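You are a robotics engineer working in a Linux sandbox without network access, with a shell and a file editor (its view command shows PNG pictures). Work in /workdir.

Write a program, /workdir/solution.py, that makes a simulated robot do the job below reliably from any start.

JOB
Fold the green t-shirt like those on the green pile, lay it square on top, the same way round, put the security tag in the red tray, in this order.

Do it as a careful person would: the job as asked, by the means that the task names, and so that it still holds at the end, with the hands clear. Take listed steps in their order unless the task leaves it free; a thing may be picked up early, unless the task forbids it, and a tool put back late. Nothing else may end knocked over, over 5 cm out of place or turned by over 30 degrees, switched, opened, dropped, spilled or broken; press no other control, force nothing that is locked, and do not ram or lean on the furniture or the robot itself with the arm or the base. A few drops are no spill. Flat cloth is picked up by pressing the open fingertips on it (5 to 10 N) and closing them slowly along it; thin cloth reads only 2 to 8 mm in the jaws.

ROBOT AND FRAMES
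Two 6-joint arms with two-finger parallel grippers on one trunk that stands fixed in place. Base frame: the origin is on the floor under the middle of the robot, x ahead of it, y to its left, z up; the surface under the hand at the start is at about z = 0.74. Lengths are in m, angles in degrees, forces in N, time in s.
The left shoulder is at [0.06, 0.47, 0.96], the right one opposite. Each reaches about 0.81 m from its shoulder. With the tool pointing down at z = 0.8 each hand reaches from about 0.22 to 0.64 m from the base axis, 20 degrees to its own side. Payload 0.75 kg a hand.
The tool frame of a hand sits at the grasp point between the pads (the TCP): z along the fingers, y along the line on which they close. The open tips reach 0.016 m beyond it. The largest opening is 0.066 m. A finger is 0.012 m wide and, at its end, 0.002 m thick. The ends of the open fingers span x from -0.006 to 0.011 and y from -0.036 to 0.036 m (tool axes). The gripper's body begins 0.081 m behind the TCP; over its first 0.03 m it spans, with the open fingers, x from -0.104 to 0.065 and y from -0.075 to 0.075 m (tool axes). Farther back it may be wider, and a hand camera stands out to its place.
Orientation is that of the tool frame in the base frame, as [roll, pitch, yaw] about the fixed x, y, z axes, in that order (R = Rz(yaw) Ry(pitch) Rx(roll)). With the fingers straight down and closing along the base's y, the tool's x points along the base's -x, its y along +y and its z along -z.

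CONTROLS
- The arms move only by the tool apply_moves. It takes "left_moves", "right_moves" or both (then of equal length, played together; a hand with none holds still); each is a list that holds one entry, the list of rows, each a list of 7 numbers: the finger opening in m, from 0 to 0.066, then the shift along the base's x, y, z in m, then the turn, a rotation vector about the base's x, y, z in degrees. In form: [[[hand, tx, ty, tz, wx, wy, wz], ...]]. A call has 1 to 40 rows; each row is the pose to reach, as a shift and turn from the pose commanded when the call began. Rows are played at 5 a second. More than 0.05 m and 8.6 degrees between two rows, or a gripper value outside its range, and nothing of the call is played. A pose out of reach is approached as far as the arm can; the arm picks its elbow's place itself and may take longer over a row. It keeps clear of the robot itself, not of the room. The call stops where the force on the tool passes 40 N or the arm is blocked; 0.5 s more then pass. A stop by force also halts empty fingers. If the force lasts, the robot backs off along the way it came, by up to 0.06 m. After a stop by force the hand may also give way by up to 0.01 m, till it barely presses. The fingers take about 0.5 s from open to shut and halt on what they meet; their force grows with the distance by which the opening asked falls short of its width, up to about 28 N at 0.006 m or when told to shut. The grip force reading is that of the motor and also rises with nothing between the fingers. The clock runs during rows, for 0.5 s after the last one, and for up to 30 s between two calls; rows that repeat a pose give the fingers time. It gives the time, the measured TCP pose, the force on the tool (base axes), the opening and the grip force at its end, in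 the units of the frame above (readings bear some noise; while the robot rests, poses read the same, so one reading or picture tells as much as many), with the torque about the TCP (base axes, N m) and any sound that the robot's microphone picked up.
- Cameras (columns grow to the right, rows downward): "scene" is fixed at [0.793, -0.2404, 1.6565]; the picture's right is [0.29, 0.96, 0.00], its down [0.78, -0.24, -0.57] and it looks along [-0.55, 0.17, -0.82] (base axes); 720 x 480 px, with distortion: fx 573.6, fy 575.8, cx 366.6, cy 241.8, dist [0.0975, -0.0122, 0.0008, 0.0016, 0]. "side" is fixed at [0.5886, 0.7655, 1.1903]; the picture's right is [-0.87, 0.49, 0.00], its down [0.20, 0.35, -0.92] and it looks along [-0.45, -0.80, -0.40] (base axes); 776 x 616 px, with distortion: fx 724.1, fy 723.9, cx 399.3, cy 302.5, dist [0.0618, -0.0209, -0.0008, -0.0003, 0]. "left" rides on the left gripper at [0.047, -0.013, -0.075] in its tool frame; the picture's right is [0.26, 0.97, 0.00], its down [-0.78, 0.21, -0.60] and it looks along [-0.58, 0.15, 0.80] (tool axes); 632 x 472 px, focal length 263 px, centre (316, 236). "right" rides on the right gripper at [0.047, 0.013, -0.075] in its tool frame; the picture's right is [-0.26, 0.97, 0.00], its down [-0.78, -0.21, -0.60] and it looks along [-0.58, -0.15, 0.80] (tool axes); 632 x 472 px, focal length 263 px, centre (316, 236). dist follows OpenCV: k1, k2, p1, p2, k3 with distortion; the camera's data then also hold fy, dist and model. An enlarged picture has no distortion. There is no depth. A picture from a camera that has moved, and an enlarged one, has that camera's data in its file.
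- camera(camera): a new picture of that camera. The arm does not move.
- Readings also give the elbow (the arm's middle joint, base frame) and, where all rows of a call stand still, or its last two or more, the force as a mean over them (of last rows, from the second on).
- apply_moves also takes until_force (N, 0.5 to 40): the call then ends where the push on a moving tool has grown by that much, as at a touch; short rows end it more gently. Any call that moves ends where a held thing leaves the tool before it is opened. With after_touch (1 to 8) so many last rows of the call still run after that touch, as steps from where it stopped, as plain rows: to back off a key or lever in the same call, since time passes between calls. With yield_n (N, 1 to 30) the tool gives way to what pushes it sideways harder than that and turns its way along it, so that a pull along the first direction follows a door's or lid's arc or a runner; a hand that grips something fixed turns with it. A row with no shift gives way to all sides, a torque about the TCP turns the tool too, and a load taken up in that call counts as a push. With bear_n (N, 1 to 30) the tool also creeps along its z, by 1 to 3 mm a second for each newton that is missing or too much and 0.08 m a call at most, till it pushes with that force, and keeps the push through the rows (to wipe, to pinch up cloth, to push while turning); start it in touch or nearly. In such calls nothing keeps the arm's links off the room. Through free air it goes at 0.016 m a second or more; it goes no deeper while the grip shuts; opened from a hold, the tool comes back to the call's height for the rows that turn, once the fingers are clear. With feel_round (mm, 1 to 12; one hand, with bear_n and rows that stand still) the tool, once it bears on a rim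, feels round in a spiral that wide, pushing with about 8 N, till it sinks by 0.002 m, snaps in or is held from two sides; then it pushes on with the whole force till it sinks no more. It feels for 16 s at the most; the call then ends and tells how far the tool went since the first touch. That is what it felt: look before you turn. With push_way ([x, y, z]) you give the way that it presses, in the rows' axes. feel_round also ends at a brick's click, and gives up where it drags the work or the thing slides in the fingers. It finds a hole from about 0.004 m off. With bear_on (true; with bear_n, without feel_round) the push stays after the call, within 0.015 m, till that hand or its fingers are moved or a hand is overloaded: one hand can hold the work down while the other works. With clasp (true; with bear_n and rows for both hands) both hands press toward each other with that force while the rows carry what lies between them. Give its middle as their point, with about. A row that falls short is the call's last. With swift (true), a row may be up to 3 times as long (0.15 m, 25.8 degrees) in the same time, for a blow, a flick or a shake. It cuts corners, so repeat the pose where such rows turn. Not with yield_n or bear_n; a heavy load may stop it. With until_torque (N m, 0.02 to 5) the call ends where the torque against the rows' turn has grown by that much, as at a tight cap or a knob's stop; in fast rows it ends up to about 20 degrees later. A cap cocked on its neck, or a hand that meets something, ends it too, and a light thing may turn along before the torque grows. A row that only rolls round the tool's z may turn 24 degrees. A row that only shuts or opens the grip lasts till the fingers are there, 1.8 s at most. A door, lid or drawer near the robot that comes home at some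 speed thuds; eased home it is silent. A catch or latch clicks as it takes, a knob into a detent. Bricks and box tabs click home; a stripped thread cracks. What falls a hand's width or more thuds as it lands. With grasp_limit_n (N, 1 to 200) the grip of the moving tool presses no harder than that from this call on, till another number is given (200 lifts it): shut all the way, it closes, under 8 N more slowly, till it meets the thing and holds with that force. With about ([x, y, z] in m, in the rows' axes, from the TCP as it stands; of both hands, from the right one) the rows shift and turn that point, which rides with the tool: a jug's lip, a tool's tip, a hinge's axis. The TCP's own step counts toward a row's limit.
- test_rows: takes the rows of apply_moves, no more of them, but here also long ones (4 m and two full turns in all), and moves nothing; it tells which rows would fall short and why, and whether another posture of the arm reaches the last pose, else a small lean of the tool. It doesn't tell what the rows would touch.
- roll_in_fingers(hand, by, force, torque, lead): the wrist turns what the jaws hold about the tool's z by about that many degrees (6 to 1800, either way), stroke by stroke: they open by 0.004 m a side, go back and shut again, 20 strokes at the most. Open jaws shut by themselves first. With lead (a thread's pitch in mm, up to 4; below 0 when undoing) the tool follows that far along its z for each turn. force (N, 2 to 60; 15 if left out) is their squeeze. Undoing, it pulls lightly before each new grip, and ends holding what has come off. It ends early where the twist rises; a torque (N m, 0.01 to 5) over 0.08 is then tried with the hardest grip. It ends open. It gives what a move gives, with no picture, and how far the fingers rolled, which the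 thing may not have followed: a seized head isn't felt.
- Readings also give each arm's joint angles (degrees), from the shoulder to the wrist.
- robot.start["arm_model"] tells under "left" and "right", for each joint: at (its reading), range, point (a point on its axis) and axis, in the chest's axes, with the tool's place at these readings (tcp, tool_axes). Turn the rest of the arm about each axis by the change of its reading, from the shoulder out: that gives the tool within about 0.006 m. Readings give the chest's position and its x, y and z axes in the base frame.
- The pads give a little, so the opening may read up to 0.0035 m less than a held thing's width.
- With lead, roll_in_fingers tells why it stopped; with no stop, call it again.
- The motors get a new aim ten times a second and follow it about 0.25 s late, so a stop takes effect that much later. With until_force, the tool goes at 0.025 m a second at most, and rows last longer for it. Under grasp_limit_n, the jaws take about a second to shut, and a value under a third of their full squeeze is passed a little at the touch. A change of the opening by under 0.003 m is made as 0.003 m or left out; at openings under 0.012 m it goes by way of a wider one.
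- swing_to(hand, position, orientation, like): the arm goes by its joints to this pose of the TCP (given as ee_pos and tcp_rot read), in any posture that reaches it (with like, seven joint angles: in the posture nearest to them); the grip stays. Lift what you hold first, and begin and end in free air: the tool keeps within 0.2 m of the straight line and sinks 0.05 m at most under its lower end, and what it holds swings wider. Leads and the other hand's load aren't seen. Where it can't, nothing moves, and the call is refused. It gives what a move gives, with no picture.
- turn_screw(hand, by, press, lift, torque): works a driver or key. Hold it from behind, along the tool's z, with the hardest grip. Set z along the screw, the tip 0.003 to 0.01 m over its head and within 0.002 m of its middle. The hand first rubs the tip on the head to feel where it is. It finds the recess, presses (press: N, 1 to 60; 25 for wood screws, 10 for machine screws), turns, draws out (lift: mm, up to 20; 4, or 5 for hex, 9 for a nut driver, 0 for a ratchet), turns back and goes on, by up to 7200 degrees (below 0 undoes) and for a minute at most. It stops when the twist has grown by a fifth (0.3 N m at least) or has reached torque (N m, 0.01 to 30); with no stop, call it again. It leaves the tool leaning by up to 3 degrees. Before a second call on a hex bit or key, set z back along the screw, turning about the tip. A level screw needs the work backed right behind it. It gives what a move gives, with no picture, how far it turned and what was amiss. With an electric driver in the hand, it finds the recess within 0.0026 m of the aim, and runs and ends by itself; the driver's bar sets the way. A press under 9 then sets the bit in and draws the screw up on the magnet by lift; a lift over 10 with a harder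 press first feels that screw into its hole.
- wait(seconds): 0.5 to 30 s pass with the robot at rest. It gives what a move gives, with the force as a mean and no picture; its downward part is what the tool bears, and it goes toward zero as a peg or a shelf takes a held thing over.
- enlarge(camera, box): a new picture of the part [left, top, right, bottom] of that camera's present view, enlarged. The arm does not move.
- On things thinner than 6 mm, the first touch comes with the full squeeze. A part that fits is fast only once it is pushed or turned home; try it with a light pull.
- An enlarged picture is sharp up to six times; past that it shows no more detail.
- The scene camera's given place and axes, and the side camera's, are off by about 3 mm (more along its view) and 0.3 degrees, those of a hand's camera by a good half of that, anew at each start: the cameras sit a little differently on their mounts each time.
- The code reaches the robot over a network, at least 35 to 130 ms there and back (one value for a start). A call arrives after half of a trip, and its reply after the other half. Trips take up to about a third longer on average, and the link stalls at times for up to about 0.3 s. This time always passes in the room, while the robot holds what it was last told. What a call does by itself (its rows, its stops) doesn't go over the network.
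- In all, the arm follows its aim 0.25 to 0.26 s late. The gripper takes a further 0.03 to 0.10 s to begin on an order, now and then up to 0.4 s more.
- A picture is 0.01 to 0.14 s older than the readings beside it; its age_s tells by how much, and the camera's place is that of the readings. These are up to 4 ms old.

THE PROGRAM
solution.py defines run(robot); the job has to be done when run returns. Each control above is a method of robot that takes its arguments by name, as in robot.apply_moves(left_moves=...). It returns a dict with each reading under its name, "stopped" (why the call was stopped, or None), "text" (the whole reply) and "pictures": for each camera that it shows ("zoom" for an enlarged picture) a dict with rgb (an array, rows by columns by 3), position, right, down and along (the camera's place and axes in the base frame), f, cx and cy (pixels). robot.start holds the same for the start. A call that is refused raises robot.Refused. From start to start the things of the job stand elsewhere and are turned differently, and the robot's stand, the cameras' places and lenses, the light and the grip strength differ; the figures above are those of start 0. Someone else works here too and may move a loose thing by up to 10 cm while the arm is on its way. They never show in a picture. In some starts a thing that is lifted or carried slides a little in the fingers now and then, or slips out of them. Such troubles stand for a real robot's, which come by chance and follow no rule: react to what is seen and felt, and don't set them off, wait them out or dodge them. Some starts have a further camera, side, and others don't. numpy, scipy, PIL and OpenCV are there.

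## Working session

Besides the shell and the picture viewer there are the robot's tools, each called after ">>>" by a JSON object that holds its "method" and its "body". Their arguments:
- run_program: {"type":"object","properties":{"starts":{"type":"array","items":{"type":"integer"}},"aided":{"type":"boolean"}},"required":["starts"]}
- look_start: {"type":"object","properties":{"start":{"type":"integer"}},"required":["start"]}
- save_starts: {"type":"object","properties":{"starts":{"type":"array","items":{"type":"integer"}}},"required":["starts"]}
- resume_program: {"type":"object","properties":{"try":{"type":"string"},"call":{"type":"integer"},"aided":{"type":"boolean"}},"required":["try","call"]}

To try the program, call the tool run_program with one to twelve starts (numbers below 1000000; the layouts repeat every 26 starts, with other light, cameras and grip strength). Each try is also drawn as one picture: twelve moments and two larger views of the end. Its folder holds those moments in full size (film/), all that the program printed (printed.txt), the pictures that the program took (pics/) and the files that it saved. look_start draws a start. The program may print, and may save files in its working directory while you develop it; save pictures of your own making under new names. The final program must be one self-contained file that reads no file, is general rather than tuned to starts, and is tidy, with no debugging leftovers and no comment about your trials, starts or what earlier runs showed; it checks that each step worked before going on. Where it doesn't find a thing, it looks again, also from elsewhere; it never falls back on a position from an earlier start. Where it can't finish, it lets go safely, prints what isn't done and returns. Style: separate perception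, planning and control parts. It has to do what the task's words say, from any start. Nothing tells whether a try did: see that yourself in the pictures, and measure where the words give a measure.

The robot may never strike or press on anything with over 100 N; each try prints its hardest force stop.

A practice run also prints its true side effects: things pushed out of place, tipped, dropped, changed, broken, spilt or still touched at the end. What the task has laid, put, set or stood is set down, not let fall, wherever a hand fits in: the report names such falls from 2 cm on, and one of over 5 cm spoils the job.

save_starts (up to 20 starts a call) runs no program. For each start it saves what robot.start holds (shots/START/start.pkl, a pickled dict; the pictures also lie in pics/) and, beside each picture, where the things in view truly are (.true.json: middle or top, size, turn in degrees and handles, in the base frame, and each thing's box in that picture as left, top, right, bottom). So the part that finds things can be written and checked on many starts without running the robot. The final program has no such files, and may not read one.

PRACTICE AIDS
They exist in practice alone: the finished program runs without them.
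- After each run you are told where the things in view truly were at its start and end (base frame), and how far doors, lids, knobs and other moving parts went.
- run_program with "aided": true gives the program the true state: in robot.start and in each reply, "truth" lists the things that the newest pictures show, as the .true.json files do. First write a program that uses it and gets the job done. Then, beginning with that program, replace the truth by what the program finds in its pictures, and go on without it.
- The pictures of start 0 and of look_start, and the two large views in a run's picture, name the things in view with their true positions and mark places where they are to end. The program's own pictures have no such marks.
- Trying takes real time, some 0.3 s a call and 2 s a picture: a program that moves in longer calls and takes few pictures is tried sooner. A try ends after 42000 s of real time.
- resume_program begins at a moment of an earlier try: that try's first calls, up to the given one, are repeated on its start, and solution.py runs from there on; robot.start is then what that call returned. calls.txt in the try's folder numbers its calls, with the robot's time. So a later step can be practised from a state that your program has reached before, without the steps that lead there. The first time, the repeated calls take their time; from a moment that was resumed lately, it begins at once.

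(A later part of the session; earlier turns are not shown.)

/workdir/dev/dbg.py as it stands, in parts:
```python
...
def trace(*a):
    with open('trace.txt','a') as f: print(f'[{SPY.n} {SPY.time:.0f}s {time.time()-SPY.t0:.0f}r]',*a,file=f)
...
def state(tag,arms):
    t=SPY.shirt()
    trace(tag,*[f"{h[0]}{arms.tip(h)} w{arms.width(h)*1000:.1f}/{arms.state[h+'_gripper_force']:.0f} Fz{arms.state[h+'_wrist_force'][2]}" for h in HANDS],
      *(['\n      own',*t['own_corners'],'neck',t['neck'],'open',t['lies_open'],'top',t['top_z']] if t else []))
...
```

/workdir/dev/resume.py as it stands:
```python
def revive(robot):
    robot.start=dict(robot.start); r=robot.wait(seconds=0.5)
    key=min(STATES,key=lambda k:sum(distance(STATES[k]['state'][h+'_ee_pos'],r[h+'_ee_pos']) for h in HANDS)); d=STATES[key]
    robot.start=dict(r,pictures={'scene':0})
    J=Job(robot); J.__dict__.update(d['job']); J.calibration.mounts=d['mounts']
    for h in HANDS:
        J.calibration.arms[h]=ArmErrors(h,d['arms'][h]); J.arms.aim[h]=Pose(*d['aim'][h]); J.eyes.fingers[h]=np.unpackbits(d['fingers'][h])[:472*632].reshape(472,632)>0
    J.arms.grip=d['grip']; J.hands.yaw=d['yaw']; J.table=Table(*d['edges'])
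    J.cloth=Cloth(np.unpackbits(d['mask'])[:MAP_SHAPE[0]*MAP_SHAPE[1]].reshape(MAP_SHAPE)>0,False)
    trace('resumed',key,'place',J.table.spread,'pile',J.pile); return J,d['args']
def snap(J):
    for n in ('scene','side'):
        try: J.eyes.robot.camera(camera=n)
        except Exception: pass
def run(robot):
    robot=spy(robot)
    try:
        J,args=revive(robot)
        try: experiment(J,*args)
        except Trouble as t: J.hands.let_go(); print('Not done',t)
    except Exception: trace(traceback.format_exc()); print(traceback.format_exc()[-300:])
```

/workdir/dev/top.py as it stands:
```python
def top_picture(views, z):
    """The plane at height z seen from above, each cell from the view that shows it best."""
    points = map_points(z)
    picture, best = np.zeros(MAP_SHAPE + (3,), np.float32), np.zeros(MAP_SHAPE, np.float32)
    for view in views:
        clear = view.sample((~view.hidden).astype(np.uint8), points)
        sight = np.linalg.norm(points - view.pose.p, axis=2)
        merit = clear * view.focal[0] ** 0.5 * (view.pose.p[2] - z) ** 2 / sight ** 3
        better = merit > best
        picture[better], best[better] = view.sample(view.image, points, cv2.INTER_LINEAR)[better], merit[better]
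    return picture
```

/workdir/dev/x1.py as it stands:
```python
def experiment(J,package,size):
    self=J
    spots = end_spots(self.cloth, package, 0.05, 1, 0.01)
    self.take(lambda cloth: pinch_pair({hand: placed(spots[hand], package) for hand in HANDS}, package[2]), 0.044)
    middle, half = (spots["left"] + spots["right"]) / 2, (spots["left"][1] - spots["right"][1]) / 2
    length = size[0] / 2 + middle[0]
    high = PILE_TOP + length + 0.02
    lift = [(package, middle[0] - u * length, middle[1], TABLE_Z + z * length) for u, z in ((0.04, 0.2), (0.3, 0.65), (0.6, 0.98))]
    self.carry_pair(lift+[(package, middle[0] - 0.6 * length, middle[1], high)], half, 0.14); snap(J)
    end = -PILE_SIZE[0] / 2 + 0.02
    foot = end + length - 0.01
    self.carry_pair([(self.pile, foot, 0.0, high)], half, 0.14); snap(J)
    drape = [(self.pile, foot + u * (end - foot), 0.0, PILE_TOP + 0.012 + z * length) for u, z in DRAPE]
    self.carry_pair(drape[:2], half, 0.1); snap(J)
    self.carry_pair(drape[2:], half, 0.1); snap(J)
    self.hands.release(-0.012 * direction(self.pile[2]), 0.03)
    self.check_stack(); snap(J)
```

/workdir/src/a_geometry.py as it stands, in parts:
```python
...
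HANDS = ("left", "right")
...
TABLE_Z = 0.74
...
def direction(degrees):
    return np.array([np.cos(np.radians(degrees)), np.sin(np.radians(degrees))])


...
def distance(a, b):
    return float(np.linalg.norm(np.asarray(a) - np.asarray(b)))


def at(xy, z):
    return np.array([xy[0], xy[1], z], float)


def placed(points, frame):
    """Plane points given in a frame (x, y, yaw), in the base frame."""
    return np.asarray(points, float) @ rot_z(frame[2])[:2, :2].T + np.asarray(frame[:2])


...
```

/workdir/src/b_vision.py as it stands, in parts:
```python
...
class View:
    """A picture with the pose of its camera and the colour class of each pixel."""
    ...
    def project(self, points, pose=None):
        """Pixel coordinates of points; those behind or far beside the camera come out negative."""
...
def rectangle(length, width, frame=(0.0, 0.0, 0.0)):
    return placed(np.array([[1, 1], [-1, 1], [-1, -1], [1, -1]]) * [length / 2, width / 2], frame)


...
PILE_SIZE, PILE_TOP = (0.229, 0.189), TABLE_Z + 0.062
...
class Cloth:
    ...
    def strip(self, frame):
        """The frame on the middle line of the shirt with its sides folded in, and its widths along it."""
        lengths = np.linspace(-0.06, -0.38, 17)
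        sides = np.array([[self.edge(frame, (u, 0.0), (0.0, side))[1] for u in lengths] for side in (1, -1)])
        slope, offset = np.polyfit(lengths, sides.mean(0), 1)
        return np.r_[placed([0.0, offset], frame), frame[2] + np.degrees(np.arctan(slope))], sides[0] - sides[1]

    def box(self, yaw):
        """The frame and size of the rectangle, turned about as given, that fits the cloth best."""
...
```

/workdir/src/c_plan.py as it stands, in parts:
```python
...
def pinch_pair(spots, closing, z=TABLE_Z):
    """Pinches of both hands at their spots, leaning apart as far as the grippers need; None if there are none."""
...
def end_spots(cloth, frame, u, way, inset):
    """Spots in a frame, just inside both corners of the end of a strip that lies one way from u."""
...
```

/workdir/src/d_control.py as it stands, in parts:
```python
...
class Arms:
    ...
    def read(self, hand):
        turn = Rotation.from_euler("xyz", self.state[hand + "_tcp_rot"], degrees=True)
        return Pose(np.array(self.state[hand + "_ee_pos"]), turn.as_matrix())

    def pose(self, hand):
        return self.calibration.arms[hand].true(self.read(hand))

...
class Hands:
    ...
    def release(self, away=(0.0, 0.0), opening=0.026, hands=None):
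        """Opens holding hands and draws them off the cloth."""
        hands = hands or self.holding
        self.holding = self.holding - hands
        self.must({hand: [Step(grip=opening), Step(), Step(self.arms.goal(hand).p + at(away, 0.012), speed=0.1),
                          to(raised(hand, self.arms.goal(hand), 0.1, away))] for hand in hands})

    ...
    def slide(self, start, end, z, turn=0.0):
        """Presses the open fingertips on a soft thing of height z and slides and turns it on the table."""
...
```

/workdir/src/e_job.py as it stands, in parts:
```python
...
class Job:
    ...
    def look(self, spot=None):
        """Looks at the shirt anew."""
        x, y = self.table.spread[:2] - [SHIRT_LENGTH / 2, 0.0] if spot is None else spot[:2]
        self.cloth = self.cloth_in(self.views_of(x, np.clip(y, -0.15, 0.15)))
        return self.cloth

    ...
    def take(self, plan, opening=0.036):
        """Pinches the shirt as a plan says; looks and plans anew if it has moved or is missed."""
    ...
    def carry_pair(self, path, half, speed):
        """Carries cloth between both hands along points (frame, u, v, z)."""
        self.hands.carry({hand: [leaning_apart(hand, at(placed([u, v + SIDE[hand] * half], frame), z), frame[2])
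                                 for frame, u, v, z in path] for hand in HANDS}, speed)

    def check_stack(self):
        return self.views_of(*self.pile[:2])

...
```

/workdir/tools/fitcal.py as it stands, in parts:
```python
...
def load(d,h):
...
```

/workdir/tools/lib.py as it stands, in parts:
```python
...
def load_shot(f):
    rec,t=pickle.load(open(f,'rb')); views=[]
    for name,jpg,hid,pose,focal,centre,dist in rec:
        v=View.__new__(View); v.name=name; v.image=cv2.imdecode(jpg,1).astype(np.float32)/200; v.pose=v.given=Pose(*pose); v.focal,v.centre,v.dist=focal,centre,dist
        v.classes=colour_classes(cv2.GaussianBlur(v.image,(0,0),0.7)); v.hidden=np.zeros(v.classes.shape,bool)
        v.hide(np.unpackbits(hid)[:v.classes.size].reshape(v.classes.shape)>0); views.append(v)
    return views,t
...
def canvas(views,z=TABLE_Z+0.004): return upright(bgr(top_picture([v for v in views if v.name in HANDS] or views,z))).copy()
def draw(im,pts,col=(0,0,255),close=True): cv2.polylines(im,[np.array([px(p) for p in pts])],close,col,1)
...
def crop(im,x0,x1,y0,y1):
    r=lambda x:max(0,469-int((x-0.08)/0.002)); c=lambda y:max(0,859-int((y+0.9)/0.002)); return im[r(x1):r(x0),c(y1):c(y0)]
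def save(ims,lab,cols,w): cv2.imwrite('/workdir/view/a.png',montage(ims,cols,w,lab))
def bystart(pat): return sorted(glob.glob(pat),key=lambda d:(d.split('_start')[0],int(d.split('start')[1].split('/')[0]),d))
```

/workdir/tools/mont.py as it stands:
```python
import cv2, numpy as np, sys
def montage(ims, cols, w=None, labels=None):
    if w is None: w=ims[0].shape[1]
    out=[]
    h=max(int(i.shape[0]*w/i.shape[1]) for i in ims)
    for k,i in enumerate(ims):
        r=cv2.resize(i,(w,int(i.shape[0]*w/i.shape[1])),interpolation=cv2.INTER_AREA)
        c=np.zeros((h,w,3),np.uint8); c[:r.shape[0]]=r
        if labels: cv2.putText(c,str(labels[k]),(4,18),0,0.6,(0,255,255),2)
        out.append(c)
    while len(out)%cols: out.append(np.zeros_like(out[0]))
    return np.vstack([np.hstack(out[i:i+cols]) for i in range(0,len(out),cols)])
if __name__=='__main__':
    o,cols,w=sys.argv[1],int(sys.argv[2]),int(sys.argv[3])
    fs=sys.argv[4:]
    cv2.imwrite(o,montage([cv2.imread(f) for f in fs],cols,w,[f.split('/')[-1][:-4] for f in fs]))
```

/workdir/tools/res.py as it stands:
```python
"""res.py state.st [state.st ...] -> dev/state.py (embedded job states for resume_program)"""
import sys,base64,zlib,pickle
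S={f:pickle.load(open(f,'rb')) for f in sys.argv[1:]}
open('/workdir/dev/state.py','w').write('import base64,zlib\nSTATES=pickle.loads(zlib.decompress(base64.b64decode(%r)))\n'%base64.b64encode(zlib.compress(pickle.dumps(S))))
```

```bash
cd /workdir && python3 - <<'E'
s=open('dev/x1.py').read()
s=s.replace("    spots = end_spots","""    goal=np.array([0.39,0.105 if self.table.near<0.3 else 0.085])
    self.hands.slide(package, goal, TABLE_Z + 0.012)
    package,size=self.look(goal).box(package[2])
    spots = end_spots""",1)
open('dev/x1.py','w').write(s)
E
python3 tools/build.py dev/top.py dev/dbg.py dev/hooks.py dev/state.py dev/resume.py dev/x1.py
```

```text
(no output)
```

>>> {"method": "resume_program", "body": {"try": "013_start8", "call": 150, "aided": true}}

```text
start 8: the program ran to its end; ended at 304 s after 38 calls; force stops 0; side effects: gt pile was pushed out of place; picture: runs/016_start8/film.png
truly, at the start (base frame, m): green t-shirt middle [0.489, 0.224, 0.768], its own corners (two of the hem, then the upper outer ends) [[0.527, 0.156, 0.742], [0.449, 0.212, 0.741], [0.565, 0.268, 0.741], [0.539, 0.23, 0.776]], the middle of its top edge [0.531, 0.24, 0.769], 22% lying open; security tag middle [0.478, -0.378, 0.751], turned -50.0 degrees; red tray top [0.498, 0.406, 0.744], turned 112.0 degrees; folded green t-shirt middle [0.531, -0.17, 0.792], turned -99.0 degrees; folded green t-shirt middle [0.533, -0.183, 0.771], turned -98.0 degrees; folded green t-shirt middle [0.539, -0.179, 0.75], turned -100.0 degrees; red tray middle [0.498, 0.406, 0.755], turned -68.0 degrees
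truly, at the end (base frame, m): green t-shirt middle [0.419, -0.103, 0.816], its own corners (two of the hem, then the upper outer ends) [[0.488, -0.042, 0.818], [0.47, -0.206, 0.804], [0.488, -0.129, 0.805], [0.472, -0.061, 0.811]], the middle of its top edge [0.547, -0.101, 0.803], 32% lying open; security tag middle [0.436, -0.497, 0.751], turned -66.0 degrees; red tray top [0.498, 0.406, 0.744], turned 112.0 degrees; folded green t-shirt middle [0.427, -0.114, 0.792], turned -101.0 degrees; folded green t-shirt middle [0.428, -0.131, 0.771], turned -100.0 degrees; folded green t-shirt middle [0.434, -0.125, 0.75], turned -102.0 degrees
```

```bash
cd /workdir && cat > tools/res_show.py <<'E'
"""res_show.py RUNDIR... : fixed-camera snaps and the top view on the pile"""
import sys; exec(open('/workdir/tools/lib.py').read())
ims=[];lab=[]
for r in sys.argv[1:]:
    d=glob.glob(f'/workdir/runs/{r}*')[0]
    for cam in ('side','scene'):
        fs=sorted(glob.glob(d+f'/pics/*_{cam}.png'))[1:]
        for f in fs[:4]+fs[-1:]:
            j=json.load(open(f[:-3]+'json')); im=cv2.imread(f); v=View(cam,dict(j,rgb=im[:,:,::-1]))
            tr=open(d+'/trace.txt').read(); pl=[float(x) for x in tr.split('stackat [')[1].split(']')[0].split()]
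            c=v.project(at(pl,0.88)); w=int(0.25*j['f']/distance(v.pose.p,at(pl,0.88)))
            ims.append(cv2.resize(cv2.getRectSubPix(im,(2*w,2*w),(float(c[0]),float(c[1]))),(380,380),interpolation=cv2.INTER_CUBIC)); lab.append(r+' '+f.split('/')[-1][:-4])
    for f in sorted(glob.glob(d+'/m*onpile.pkl'))[:1]:
        v,t=load_shot(f)
        for x in v[:4]:
            im=canvas([x],PILE_TOP+0.01); draw(im,rectangle(*PILE_SIZE,pl)); ims.append(cv2.resize(crop(im,pl[0]-.17,pl[0]+.17,pl[1]-.17,pl[1]+.17),(380,380),interpolation=cv2.INTER_CUBIC)); lab.append('top')
save(ims,lab,5,380)
E
python3 tools/res_show.py 016; grep -vE "^ +own|  true|  shirt" runs/016_start8/trace.txt | cut -c1-200
```

```text
[1 258s 1r] resumed runs/013_start8/s150_lay_on_pile.st place [0.718 0.015 0.   ] pile [ 0.43  -0.111 -4.   ]
[1 258s 1r] slide [0.422 0.139 5.8  ] [0.39  0.105] 0.752
[5 266s 40r] slid l[0.384 0.111 0.832] w66.0/0 Fz-5.7 r[ 0.33  -0.398  1.067] w66.0/0 Fz2.6 
[11 272s 46r] seen l[0.393 0.291 1.113] w66.0/0 Fz5.0 r[ 0.392 -0.082  1.102] w66.0/0 Fz6.3 
[11 272s 46r] box [0.393 0.11  5.8  ] [0.221 0.205]
[14 275s 48r] pinch left [0.482 0.193 0.74 ] -84 5 right [0.499 0.04  0.74 ] 86 35
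[16 284s 143r] pinched True l[0.486 0.191 0.75 ] w6.6/16 Fz8.3 r[0.498 0.041 0.76 ] w3.6/10 Fz9.1 
[17 288s 182r] carried l[0.354 0.183 1.013] w6.3/14 Fz-5.3 r[0.376 0.027 1.014] w3.6/10 Fz-3.9 
[20 291s 207r] carried l[ 0.537 -0.04   1.023] w6.0/14 Fz-5.1 r[ 0.525 -0.196  1.031] w3.6/9 Fz-1.4 
[23 293s 221r] carried l[ 0.49  -0.038  0.951] w6.0/14 Fz0.0 r[ 0.478 -0.193  0.963] w3.6/9 Fz-0.1 
[26 297s 271r] carried l[ 0.35  -0.024  0.823] w5.1/33 Fz2.9 r[ 0.33  -0.18   0.826] w3.6/9 Fz3.5 
[35 303s 301r] stackat [ 0.43  -0.111 -4.   ]
[35 303s 301r] onpile l[0.432 0.076 1.105] w66.0/0 Fz7.6 r[ 0.437 -0.299  1.108] w65.7/0 Fz4.4 
```

View /workdir/view/a.png

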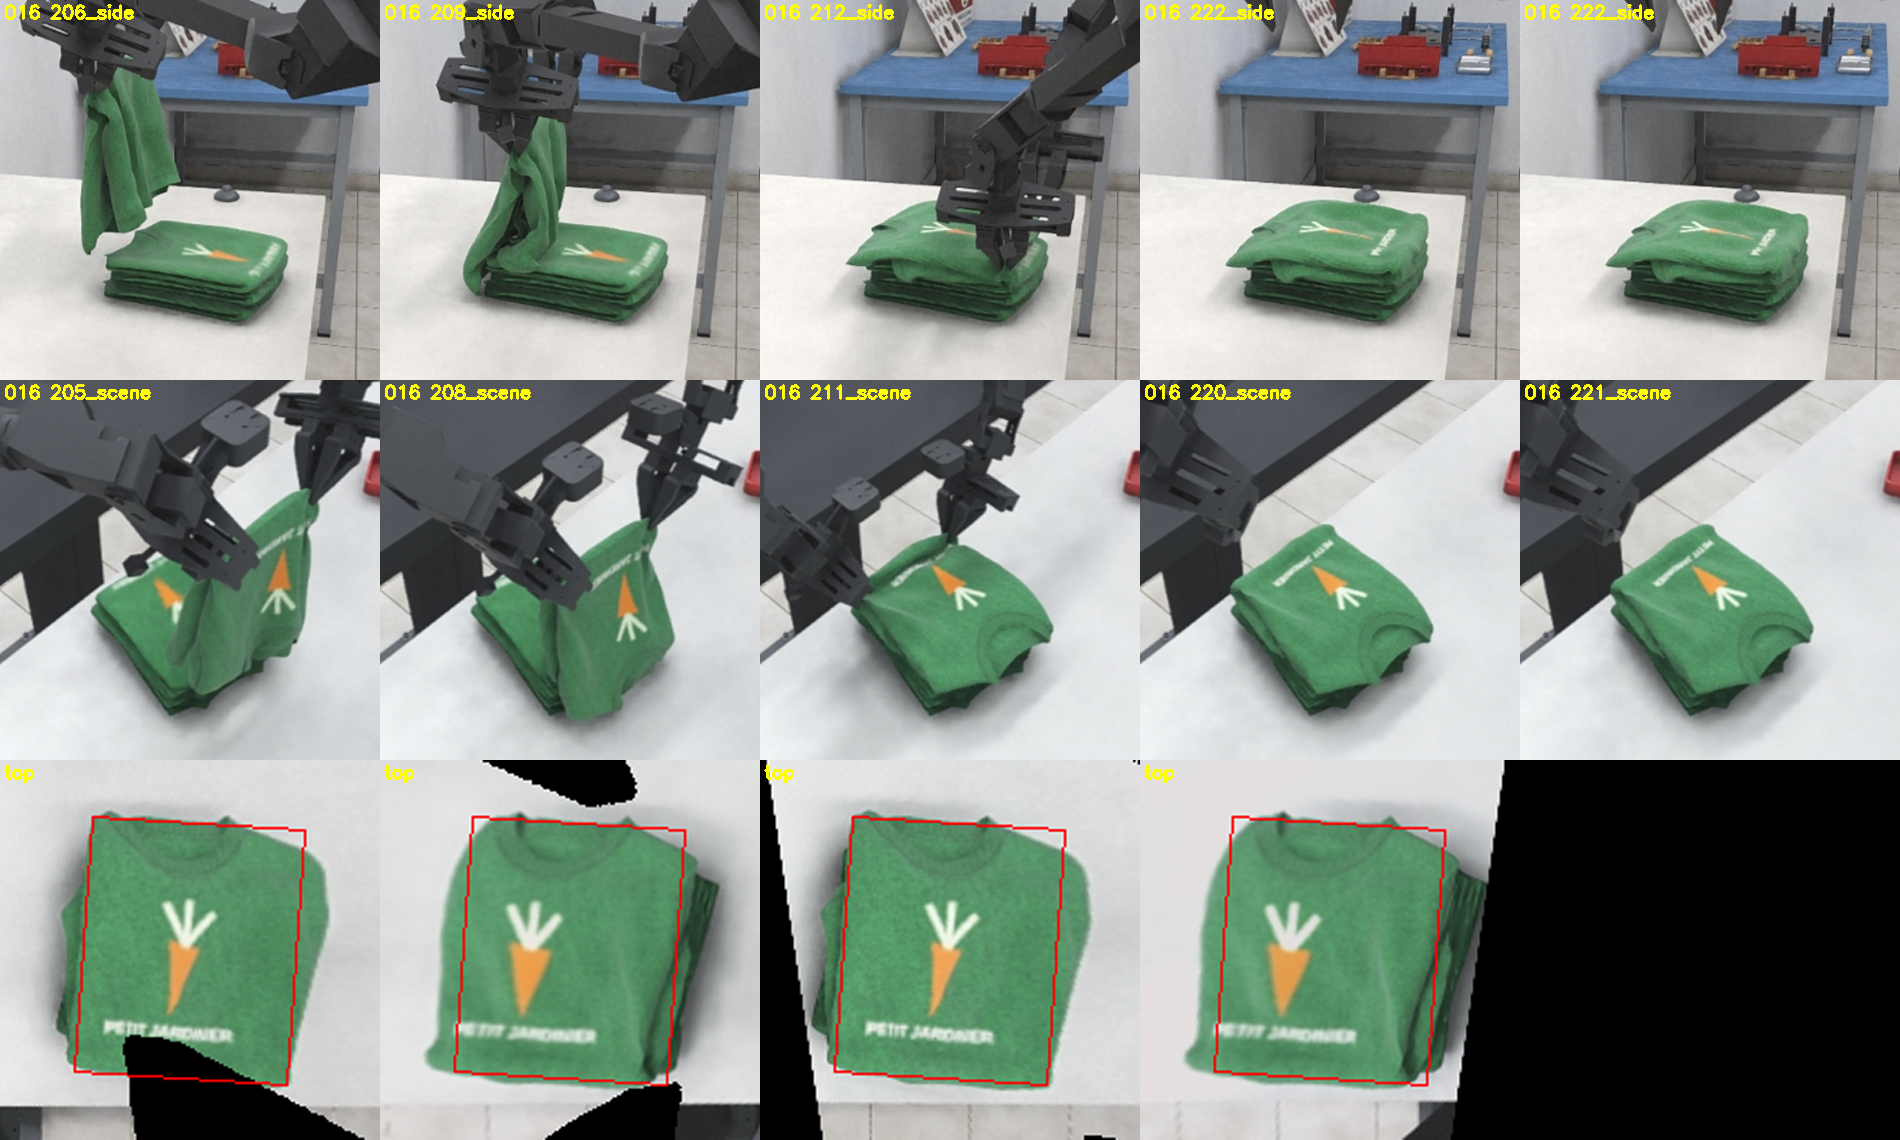

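```bash
cd /workdir
cat > dev/x1.py <<'E'
def experiment(J,package,size):
    self=J
    self.pile=np.array([0.427,-0.116,-10.0]) if self.table.near<0.3 else np.array([0.478,-0.153,14.0])
    goal=np.array([0.39,0.105 if self.table.near<0.3 else 0.085])
    self.hands.slide(package, goal, TABLE_Z + 0.012)
    package,size=self.look(goal).box(package[2])
    spots = end_spots(self.cloth, package, 0.05, 1, 0.01)
    self.take(lambda cloth: pinch_pair({hand: placed(spots[hand], package) for hand in HANDS}, package[2]), 0.044)
    middle, half = (spots["left"] + spots["right"]) / 2, (spots["left"][1] - spots["right"][1]) / 2
    length = size[0] / 2 + middle[0]
    high = PILE_TOP + length + 0.02
    lift = [(package, middle[0] - u * length, middle[1], TABLE_Z + z * length) for u, z in ((0.02, 0.2), (0.15, 0.65), (0.4, 1.0))]
    end = -PILE_SIZE[0] / 2 + 0.02
    foot = PILE_SIZE[0] / 2 + 0.04
    low = TABLE_Z + length + 0.005
    self.carry_pair(lift+[(package, middle[0] - 0.3 * length, middle[1], high),(self.pile, foot, 0.0, high),(self.pile, foot, 0.0, low)], half, 0.14); snap(J)
    self.carry_pair([(self.pile, 0.05, 0.0, low-0.005)], half, 0.1); snap(J)
    self.carry_pair([(self.pile, -0.03, 0.0, PILE_TOP+0.1)], half, 0.1); snap(J)
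    self.carry_pair([(self.pile, end+0.012, 0.0, PILE_TOP+0.04),(self.pile, end, 0.0, PILE_TOP+0.012)], half, 0.1); snap(J)
    self.hands.release(-0.012 * direction(self.pile[2]), 0.03)
    self.check_stack(); snap(J)
E
python3 tools/build.py dev/top.py dev/dbg.py dev/hooks.py dev/state.py dev/resume.py dev/x1.py
```

```text
(no output)
```

>>> {"method": "resume_program", "body": {"try": "013_start8", "call": 150, "aided": true}}

```text
start 8: the program ran to its end; ended at 281 s after 17 calls; force stops 0; side effects: gt pile was pushed out of place; picture: runs/017_start8/film.png
truly, at the start (base frame, m): green t-shirt middle [0.489, 0.224, 0.768], its own corners (two of the hem, then the upper outer ends) [[0.527, 0.156, 0.742], [0.449, 0.212, 0.741], [0.565, 0.268, 0.741], [0.539, 0.23, 0.776]], the middle of its top edge [0.531, 0.24, 0.769], 22% lying open; security tag middle [0.478, -0.378, 0.751], turned -50.0 degrees; red tray top [0.498, 0.406, 0.744], turned 112.0 degrees; folded green t-shirt middle [0.531, -0.17, 0.792], turned -99.0 degrees; folded green t-shirt middle [0.533, -0.183, 0.771], turned -98.0 degrees; folded green t-shirt middle [0.539, -0.179, 0.75], turned -100.0 degrees; red tray middle [0.498, 0.406, 0.755], turned -68.0 degrees
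truly, at the end (base frame, m): green t-shirt middle [0.395, 0.115, 0.752], its own corners (two of the hem, then the upper outer ends) [[0.293, 0.139, 0.747], [0.307, 0.014, 0.753], [0.372, 0.117, 0.746], [0.384, 0.151, 0.749]], the middle of its top edge [0.282, 0.103, 0.743], 28% lying open; security tag middle [0.436, -0.497, 0.751], turned -66.0 degrees; red tray top [0.498, 0.406, 0.744], turned 112.0 degrees; folded green t-shirt middle [0.427, -0.11, 0.792], turned -101.0 degrees; folded green t-shirt middle [0.434, -0.126, 0.75], turned -102.0 degrees; folded green t-shirt middle [0.427, -0.132, 0.771], turned -99.0 degrees; red tray middle [0.498, 0.406, 0.755], turned -68.0 degrees
Not done stopped in row 5 (left hand): the held thing left the tool; the commanded pose is now the measured one
```

>>> {"method": "resume_program", "body": {"try": "013_start12", "call": 172, "aided": true}}

```text
start 12: the program ran to its end; ended at 327 s after 38 calls; force stops 0; side effects: gt pile was pushed out of place; picture: runs/018_start12/film.png
truly, at the start (base frame, m): green t-shirt middle [0.549, 0.164, 0.768], its own corners (two of the hem, then the upper outer ends) [[0.62, 0.132, 0.742], [0.524, 0.13, 0.741], [0.584, 0.244, 0.741], [0.586, 0.198, 0.776]], the middle of its top edge [0.573, 0.202, 0.769], 22% lying open; security tag middle [0.458, -0.169, 0.751], turned 29.0 degrees; red tray top [0.464, 0.42, 0.744], turned 76.0 degrees; red tray middle [0.464, 0.42, 0.755], turned -104.0 degrees; folded green t-shirt middle [0.554, -0.339, 0.792], turned -72.0 degrees; folded green t-shirt middle [0.56, -0.345, 0.771], turned -71.0 degrees; folded green t-shirt middle [0.563, -0.335, 0.75], turned -74.0 degrees
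truly, at the end (base frame, m): green t-shirt middle [0.458, -0.162, 0.814], its own corners (two of the hem, then the upper outer ends) [[0.523, -0.111, 0.809], [0.577, -0.229, 0.795], [0.477, -0.141, 0.819], [0.498, -0.084, 0.821]], the middle of its top edge [0.577, -0.148, 0.804], 30% lying open; security tag middle [0.368, -0.385, 0.751], turned 5.0 degrees; red tray top [0.464, 0.42, 0.744], turned 76.0 degrees; folded green t-shirt middle [0.474, -0.145, 0.792], turned -78.0 degrees; folded green t-shirt middle [0.485, -0.155, 0.771], turned -76.0 degrees; folded green t-shirt middle [0.489, -0.147, 0.75], turned -79.0 degrees
```

```bash
cd /workdir && python3 tools/res_show.py 018; grep -hvE "^ +own|  true|  shirt|seen" runs/017_start8/trace.txt runs/018_start12/trace.txt | cut -c1-200; grep "  shirt" runs/016_start8/trace.txt runs/018_start12/trace.txt | cut -c1-700
```

```text
[1 258s 1r] resumed runs/013_start8/s150_lay_on_pile.st place [0.718 0.015 0.   ] pile [ 0.43  -0.111 -4.   ]
[1 258s 1r] slide [0.422 0.139 5.8  ] [0.39  0.105] 0.752
[5 267s 43r] slid l[0.384 0.11  0.832] w66.0/0 Fz-5.5 r[ 0.331 -0.398  1.067] w66.0/0 Fz2.6 
[11 272s 50r] box [0.394 0.109 7.8  ] [0.22  0.204]
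[14 275s 53r] pinch left [0.483 0.196 0.74 ] -82 5 right [0.498 0.06  0.74 ] 78 40
[16 279s 86r] STOP apply_moves stopped in row 5 (left hand): the held thing left the tool; the commanded pose is now the measured one
[1 280s 1r] resumed runs/013_start12/s172_lay_on_pile.st place [0.7   0.015 0.   ] pile [ 0.473 -0.145 20.   ]
[1 280s 1r] slide [0.469 0.137 4.1  ] [0.39  0.085] 0.752
[5 289s 47r] slid l[0.383 0.091 0.826] w66.0/0 Fz-5.0 r[ 0.329 -0.395  1.068] w66.0/0 Fz2.4 
[11 294s 54r] box [0.398 0.094 6.1  ] [0.212 0.191]
[14 297s 56r] pinch left [0.479 0.174 0.74 ] -84 5 right [0.5   0.034 0.74 ] 86 35
[16 302s 111r] pinched True l[0.48  0.172 0.748] w7.9/21 Fz8.1 r[0.49  0.042 0.756] w6.9/16 Fz9.6 
[17 309s 179r] carried l[ 0.605 -0.051  0.931] w7.3/19 Fz0.0 r[ 0.649 -0.181  0.923] w6.9/16 Fz1.4 
[20 311s 202r] carried l[ 0.506 -0.072  0.915] w7.3/20 Fz-3.9 r[ 0.549 -0.211  0.927] w6.6/16 Fz-1.6 
[23 313s 224r] carried l[ 0.432 -0.091  0.887] w7.3/19 Fz-1.6 r[ 0.468 -0.233  0.901] w6.6/16 Fz-1.1 
[26 315s 252r] carried l[ 0.373 -0.104  0.821] w7.3/20 Fz1.5 r[ 0.406 -0.246  0.827] w6.6/16 Fz2.7 
[30 324s 325r] NOTE time_s: 323.7 | left_ee_pos: [0.4735, 0.0315, 1.103] | left_tcp_rot: [158.3, 15.8, 79.6] | left_wrist_force: [-2.4, 2.2, 0.6] | left_wrist_torque: [-0.21, -0.09, 0.03] | left_width
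[35 326s 328r] stackat [ 0.478 -0.153 14.   ]
[35 326s 328r] onpile l[0.481 0.032 1.1  ] w66.0/0 Fz8.5 r[ 0.485 -0.346  1.106] w65.7/0 Fz6.0 
runs/016_start8/trace.txt:[35 303s 301r]   shirt {'name': 'green t-shirt', 'centre': [0.419, -0.103, 0.816], 'corners': [[0.314, -0.187, 0.816], [0.508, -0.224, 0.805], [0.553, -0.032, 0.795], [0.331, -0.002, 0.827]], 'top_z': 0.839, 'own_corners': [[0.488, -0.042, 0.818], [0.47, -0.206, 0.804], [0.488, -0.129, 0.805], [0.472, -0.061, 0.811]], 'lies_open': 0.32, 'neck': [0.547, -0.101, 0.803]}
runs/018_start12/trace.txt:[35 326s 328r]   shirt {'name': 'green t-shirt', 'centre': [0.458, -0.162, 0.814], 'corners': [[0.347, -0.089, 0.813], [0.389, -0.273, 0.822], [0.577, -0.246, 0.8], [0.559, -0.062, 0.811]], 'top_z': 0.836, 'own_corners': [[0.523, -0.111, 0.809], [0.577, -0.229, 0.795], [0.477, -0.141, 0.819], [0.498, -0.084, 0.821]], 'lies_open': 0.3, 'neck': [0.577, -0.148, 0.804]}
```

View /workdir/view/a.png

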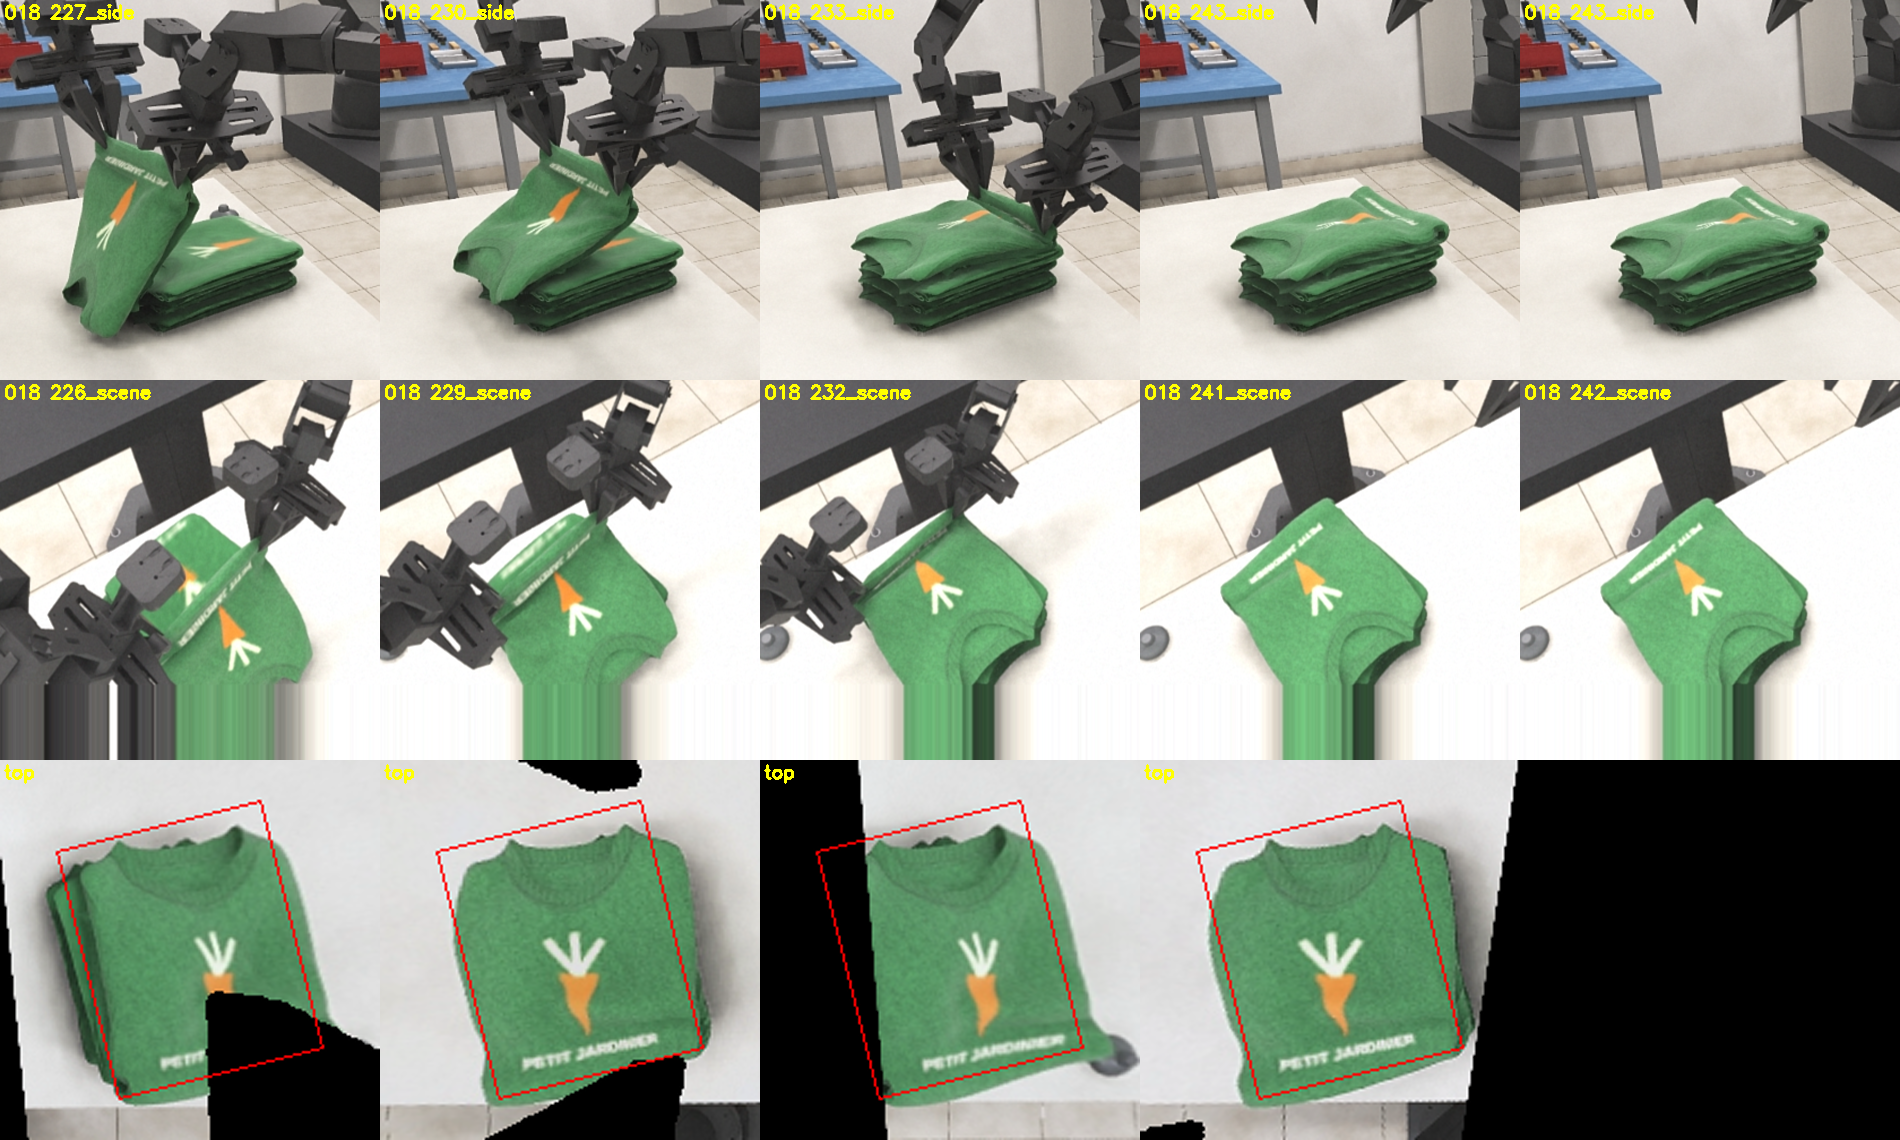

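```bash
cd /workdir && cat > /tmp/t.py <<'E'
import glob,re,ast
for d in sorted(glob.glob('/workdir/runs/01[13]_start*')):
    L=open(d+'/trace.txt').read().split('\n')
    for i,l in enumerate(L):
        if 'found tag' in l:
            f=[float(x) for x in l.split('tag [')[1][:-1].split()]; t=[x for x in ast.literal_eval(L[i+1].split('true ')[1]) if x[0]=='securi']
            g=re.sub(r'^\[.*?\] ','',L[i+2]) if i+2<len(L) else ''
            print(d[-11:],f[:2],t and t[0][1], t and [round(1000*(a-b)) for a,b in zip(f[:2],t[0][1])],g[:110].split('r[')[-1])
E
python3 /tmp/t.py; cat > /tmp/v.py <<'E'
exec(open('/workdir/tools/lib.py').read())
ims=[];lab=[]
for s,n in ((7,'248_left'),(7,'235_right'),(22,None),(12,None),(21,None)):
    d=f'/workdir/runs/013_start{s}'
    f=d+f'/pics/{n}.png' if n else sorted(glob.glob(d+'/pics/*_left.png')+glob.glob(d+'/pics/*_right.png'))[-1]
    ims.append(cv2.imread(f)); lab.append(f'{s} '+f.split('/')[-1])
im=cv2.imread(glob.glob('/workdir/runs/016_start8/pics/222_side.png')[0]); v=View('side',dict(json.load(open('/workdir/runs/016_start8/pics/222_side.json')),rgb=im[:,:,::-1])); c=v.project(np.array([0.436,-0.497,0.751]))
ims.append(cv2.resize(cv2.getRectSubPix(im,(64,48),(float(c[0]),float(c[1]))),(632,472),interpolation=cv2.INTER_CUBIC)); lab.append('side')
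save(ims,lab,3,560)
E
python3 /tmp/v.py
```

```text
011_start12 [0.456, -0.171] [0.458, -0.169, 0.751] [-2, -2]  0.455 -0.173  0.743] w44.6/12 Fz2.1 
011_start14 [0.357, -0.377] [0.351, -0.372, 0.751] [6, -5]  0.356 -0.377  0.748] w44.4/13 Fz1.7 
011_start16 [0.35, -0.375] [0.35, -0.375, 0.751] [0, 0]  0.347 -0.375  0.743] w44.7/13 Fz6.0 
011_start18 [0.309, -0.278] [0.314, -0.277, 0.751] [-5, -1]  0.311 -0.278  0.744] w44.5/13 Fz3.8 
011_start21 [0.354, -0.247] [0.343, -0.251, 0.751] [11, 4]  0.355 -0.245  0.745] w44.5/14 Fz3.3 
011_start25 [0.313, -0.345] [0.318, -0.341, 0.751] [-5, -4]  0.312 -0.345  0.744] w44.8/13 Fz4.1 
/011_start7 [0.275, -0.294] [0.281, -0.292, 0.751] [-6, -2]  0.272 -0.294  0.742] w44.7/11 Fz3.3 
/011_start8 [0.481, -0.379] [0.478, -0.378, 0.751] [3, -1]  0.478 -0.38   0.741] w44.4/12 Fz4.8 
013_start12 [0.456, -0.17] [0.458, -0.169, 0.751] [-2, -1]  0.452 -0.174  0.741] w44.6/12 Fz4.8 
013_start12 [0.365, -0.386] [0.368, -0.385, 0.751] [-3, -1]  0.368 -0.386  0.751] w33.7/13 Fz11.1 
013_start14 [0.357, -0.377] [0.351, -0.372, 0.751] [6, -5]  0.354 -0.377  0.748] w44.4/13 Fz2.1 
013_start16 [0.35, -0.375] [0.35, -0.375, 0.751] [0, 0]  0.349 -0.376  0.743] w44.7/12 Fz2.9 
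013_start18 [0.31, -0.277] [0.314, -0.277, 0.751] [-4, 0]  0.309 -0.277  0.744] w44.8/12 Fz1.6 
013_start21 [0.353, -0.248] [0.343, -0.251, 0.751] [10, 3]  0.354 -0.245  0.745] w44.5/14 Fz2.7 
013_start22 [0.395, -0.486] [0.399, -0.483, 0.751] [-4, -3]  0.397 -0.487  0.744] w44.4/13 Fz3.6 
013_start22 [0.346, -0.005] [0.35, -0.002, 0.751] [-4, -3] 
013_start25 [0.313, -0.345] [0.318, -0.341, 0.751] [-5, -4]  0.311 -0.347  0.744] w44.8/13 Fz5.9 
/013_start7 [0.275, -0.294] [0.281, -0.292, 0.751] [-6, -2]  0.272 -0.294  0.742] w44.4/15 Fz8.1 
/013_start7 [0.291, -0.447] [0.296, -0.445, 0.751] [-5, -2]  0.29  -0.45   0.744] w44.4/11 Fz3.6 
/013_start7 [0.352, 0.002] [0.357, 0.002, 0.751] [-5, 0] 
/013_start8 [0.481, -0.379] [0.478, -0.378, 0.751] [3, -1]  0.479 -0.379  0.741] w44.7/12 Fz2.6 
```

View /workdir/view/a.png

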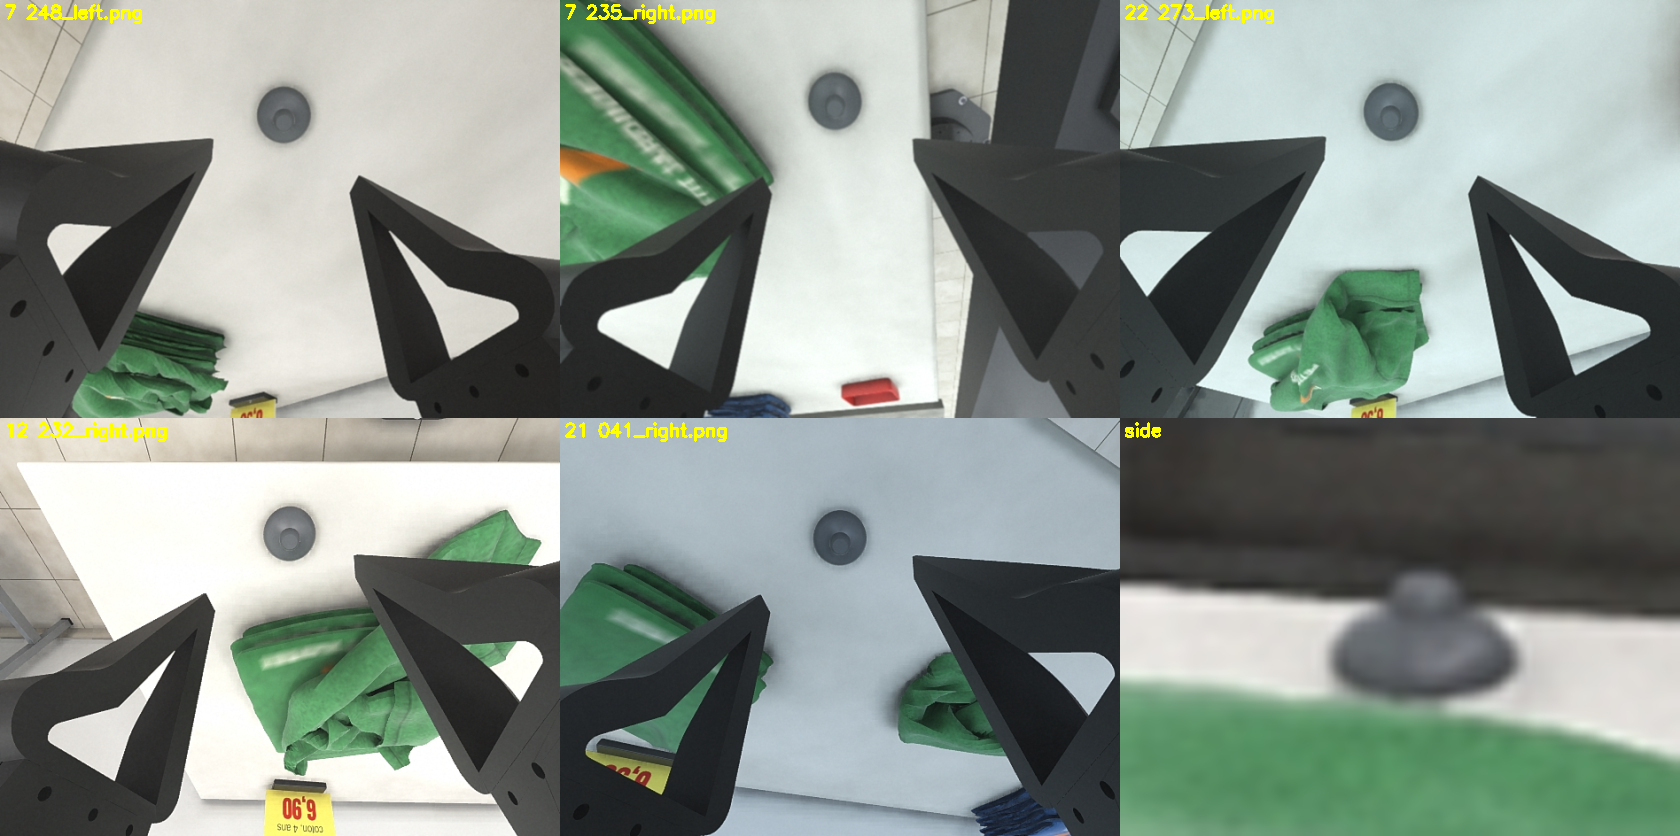

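```bash
cd /workdir && cat > /tmp/v.py <<'E'
exec(open('/workdir/tools/lib.py').read())
ims=[];lab=[]
for d in bystart('/workdir/runs/011_*')+bystart('/workdir/runs/013_*'):
    for f in sorted(glob.glob(d+'/m*_flat.pkl')):
        v,t=load_shot(f); im=cv2.imread(f[:-3]+'png'); n=np.array(t['neck']); h=np.mean(t['own_corners'][:2],0)
        ims.append(crop(im,0.42,0.76,-0.28,0.3)); lab.append(d[-11:].strip('/').replace('_start',' ')+f' L{distance(n,h):.3f} z{n[2]:.3f} t{t["top_z"]} o{t["lies_open"]}')
save(ims,lab,5,380)
E
python3 /tmp/v.py
```

```text
(no output)
```

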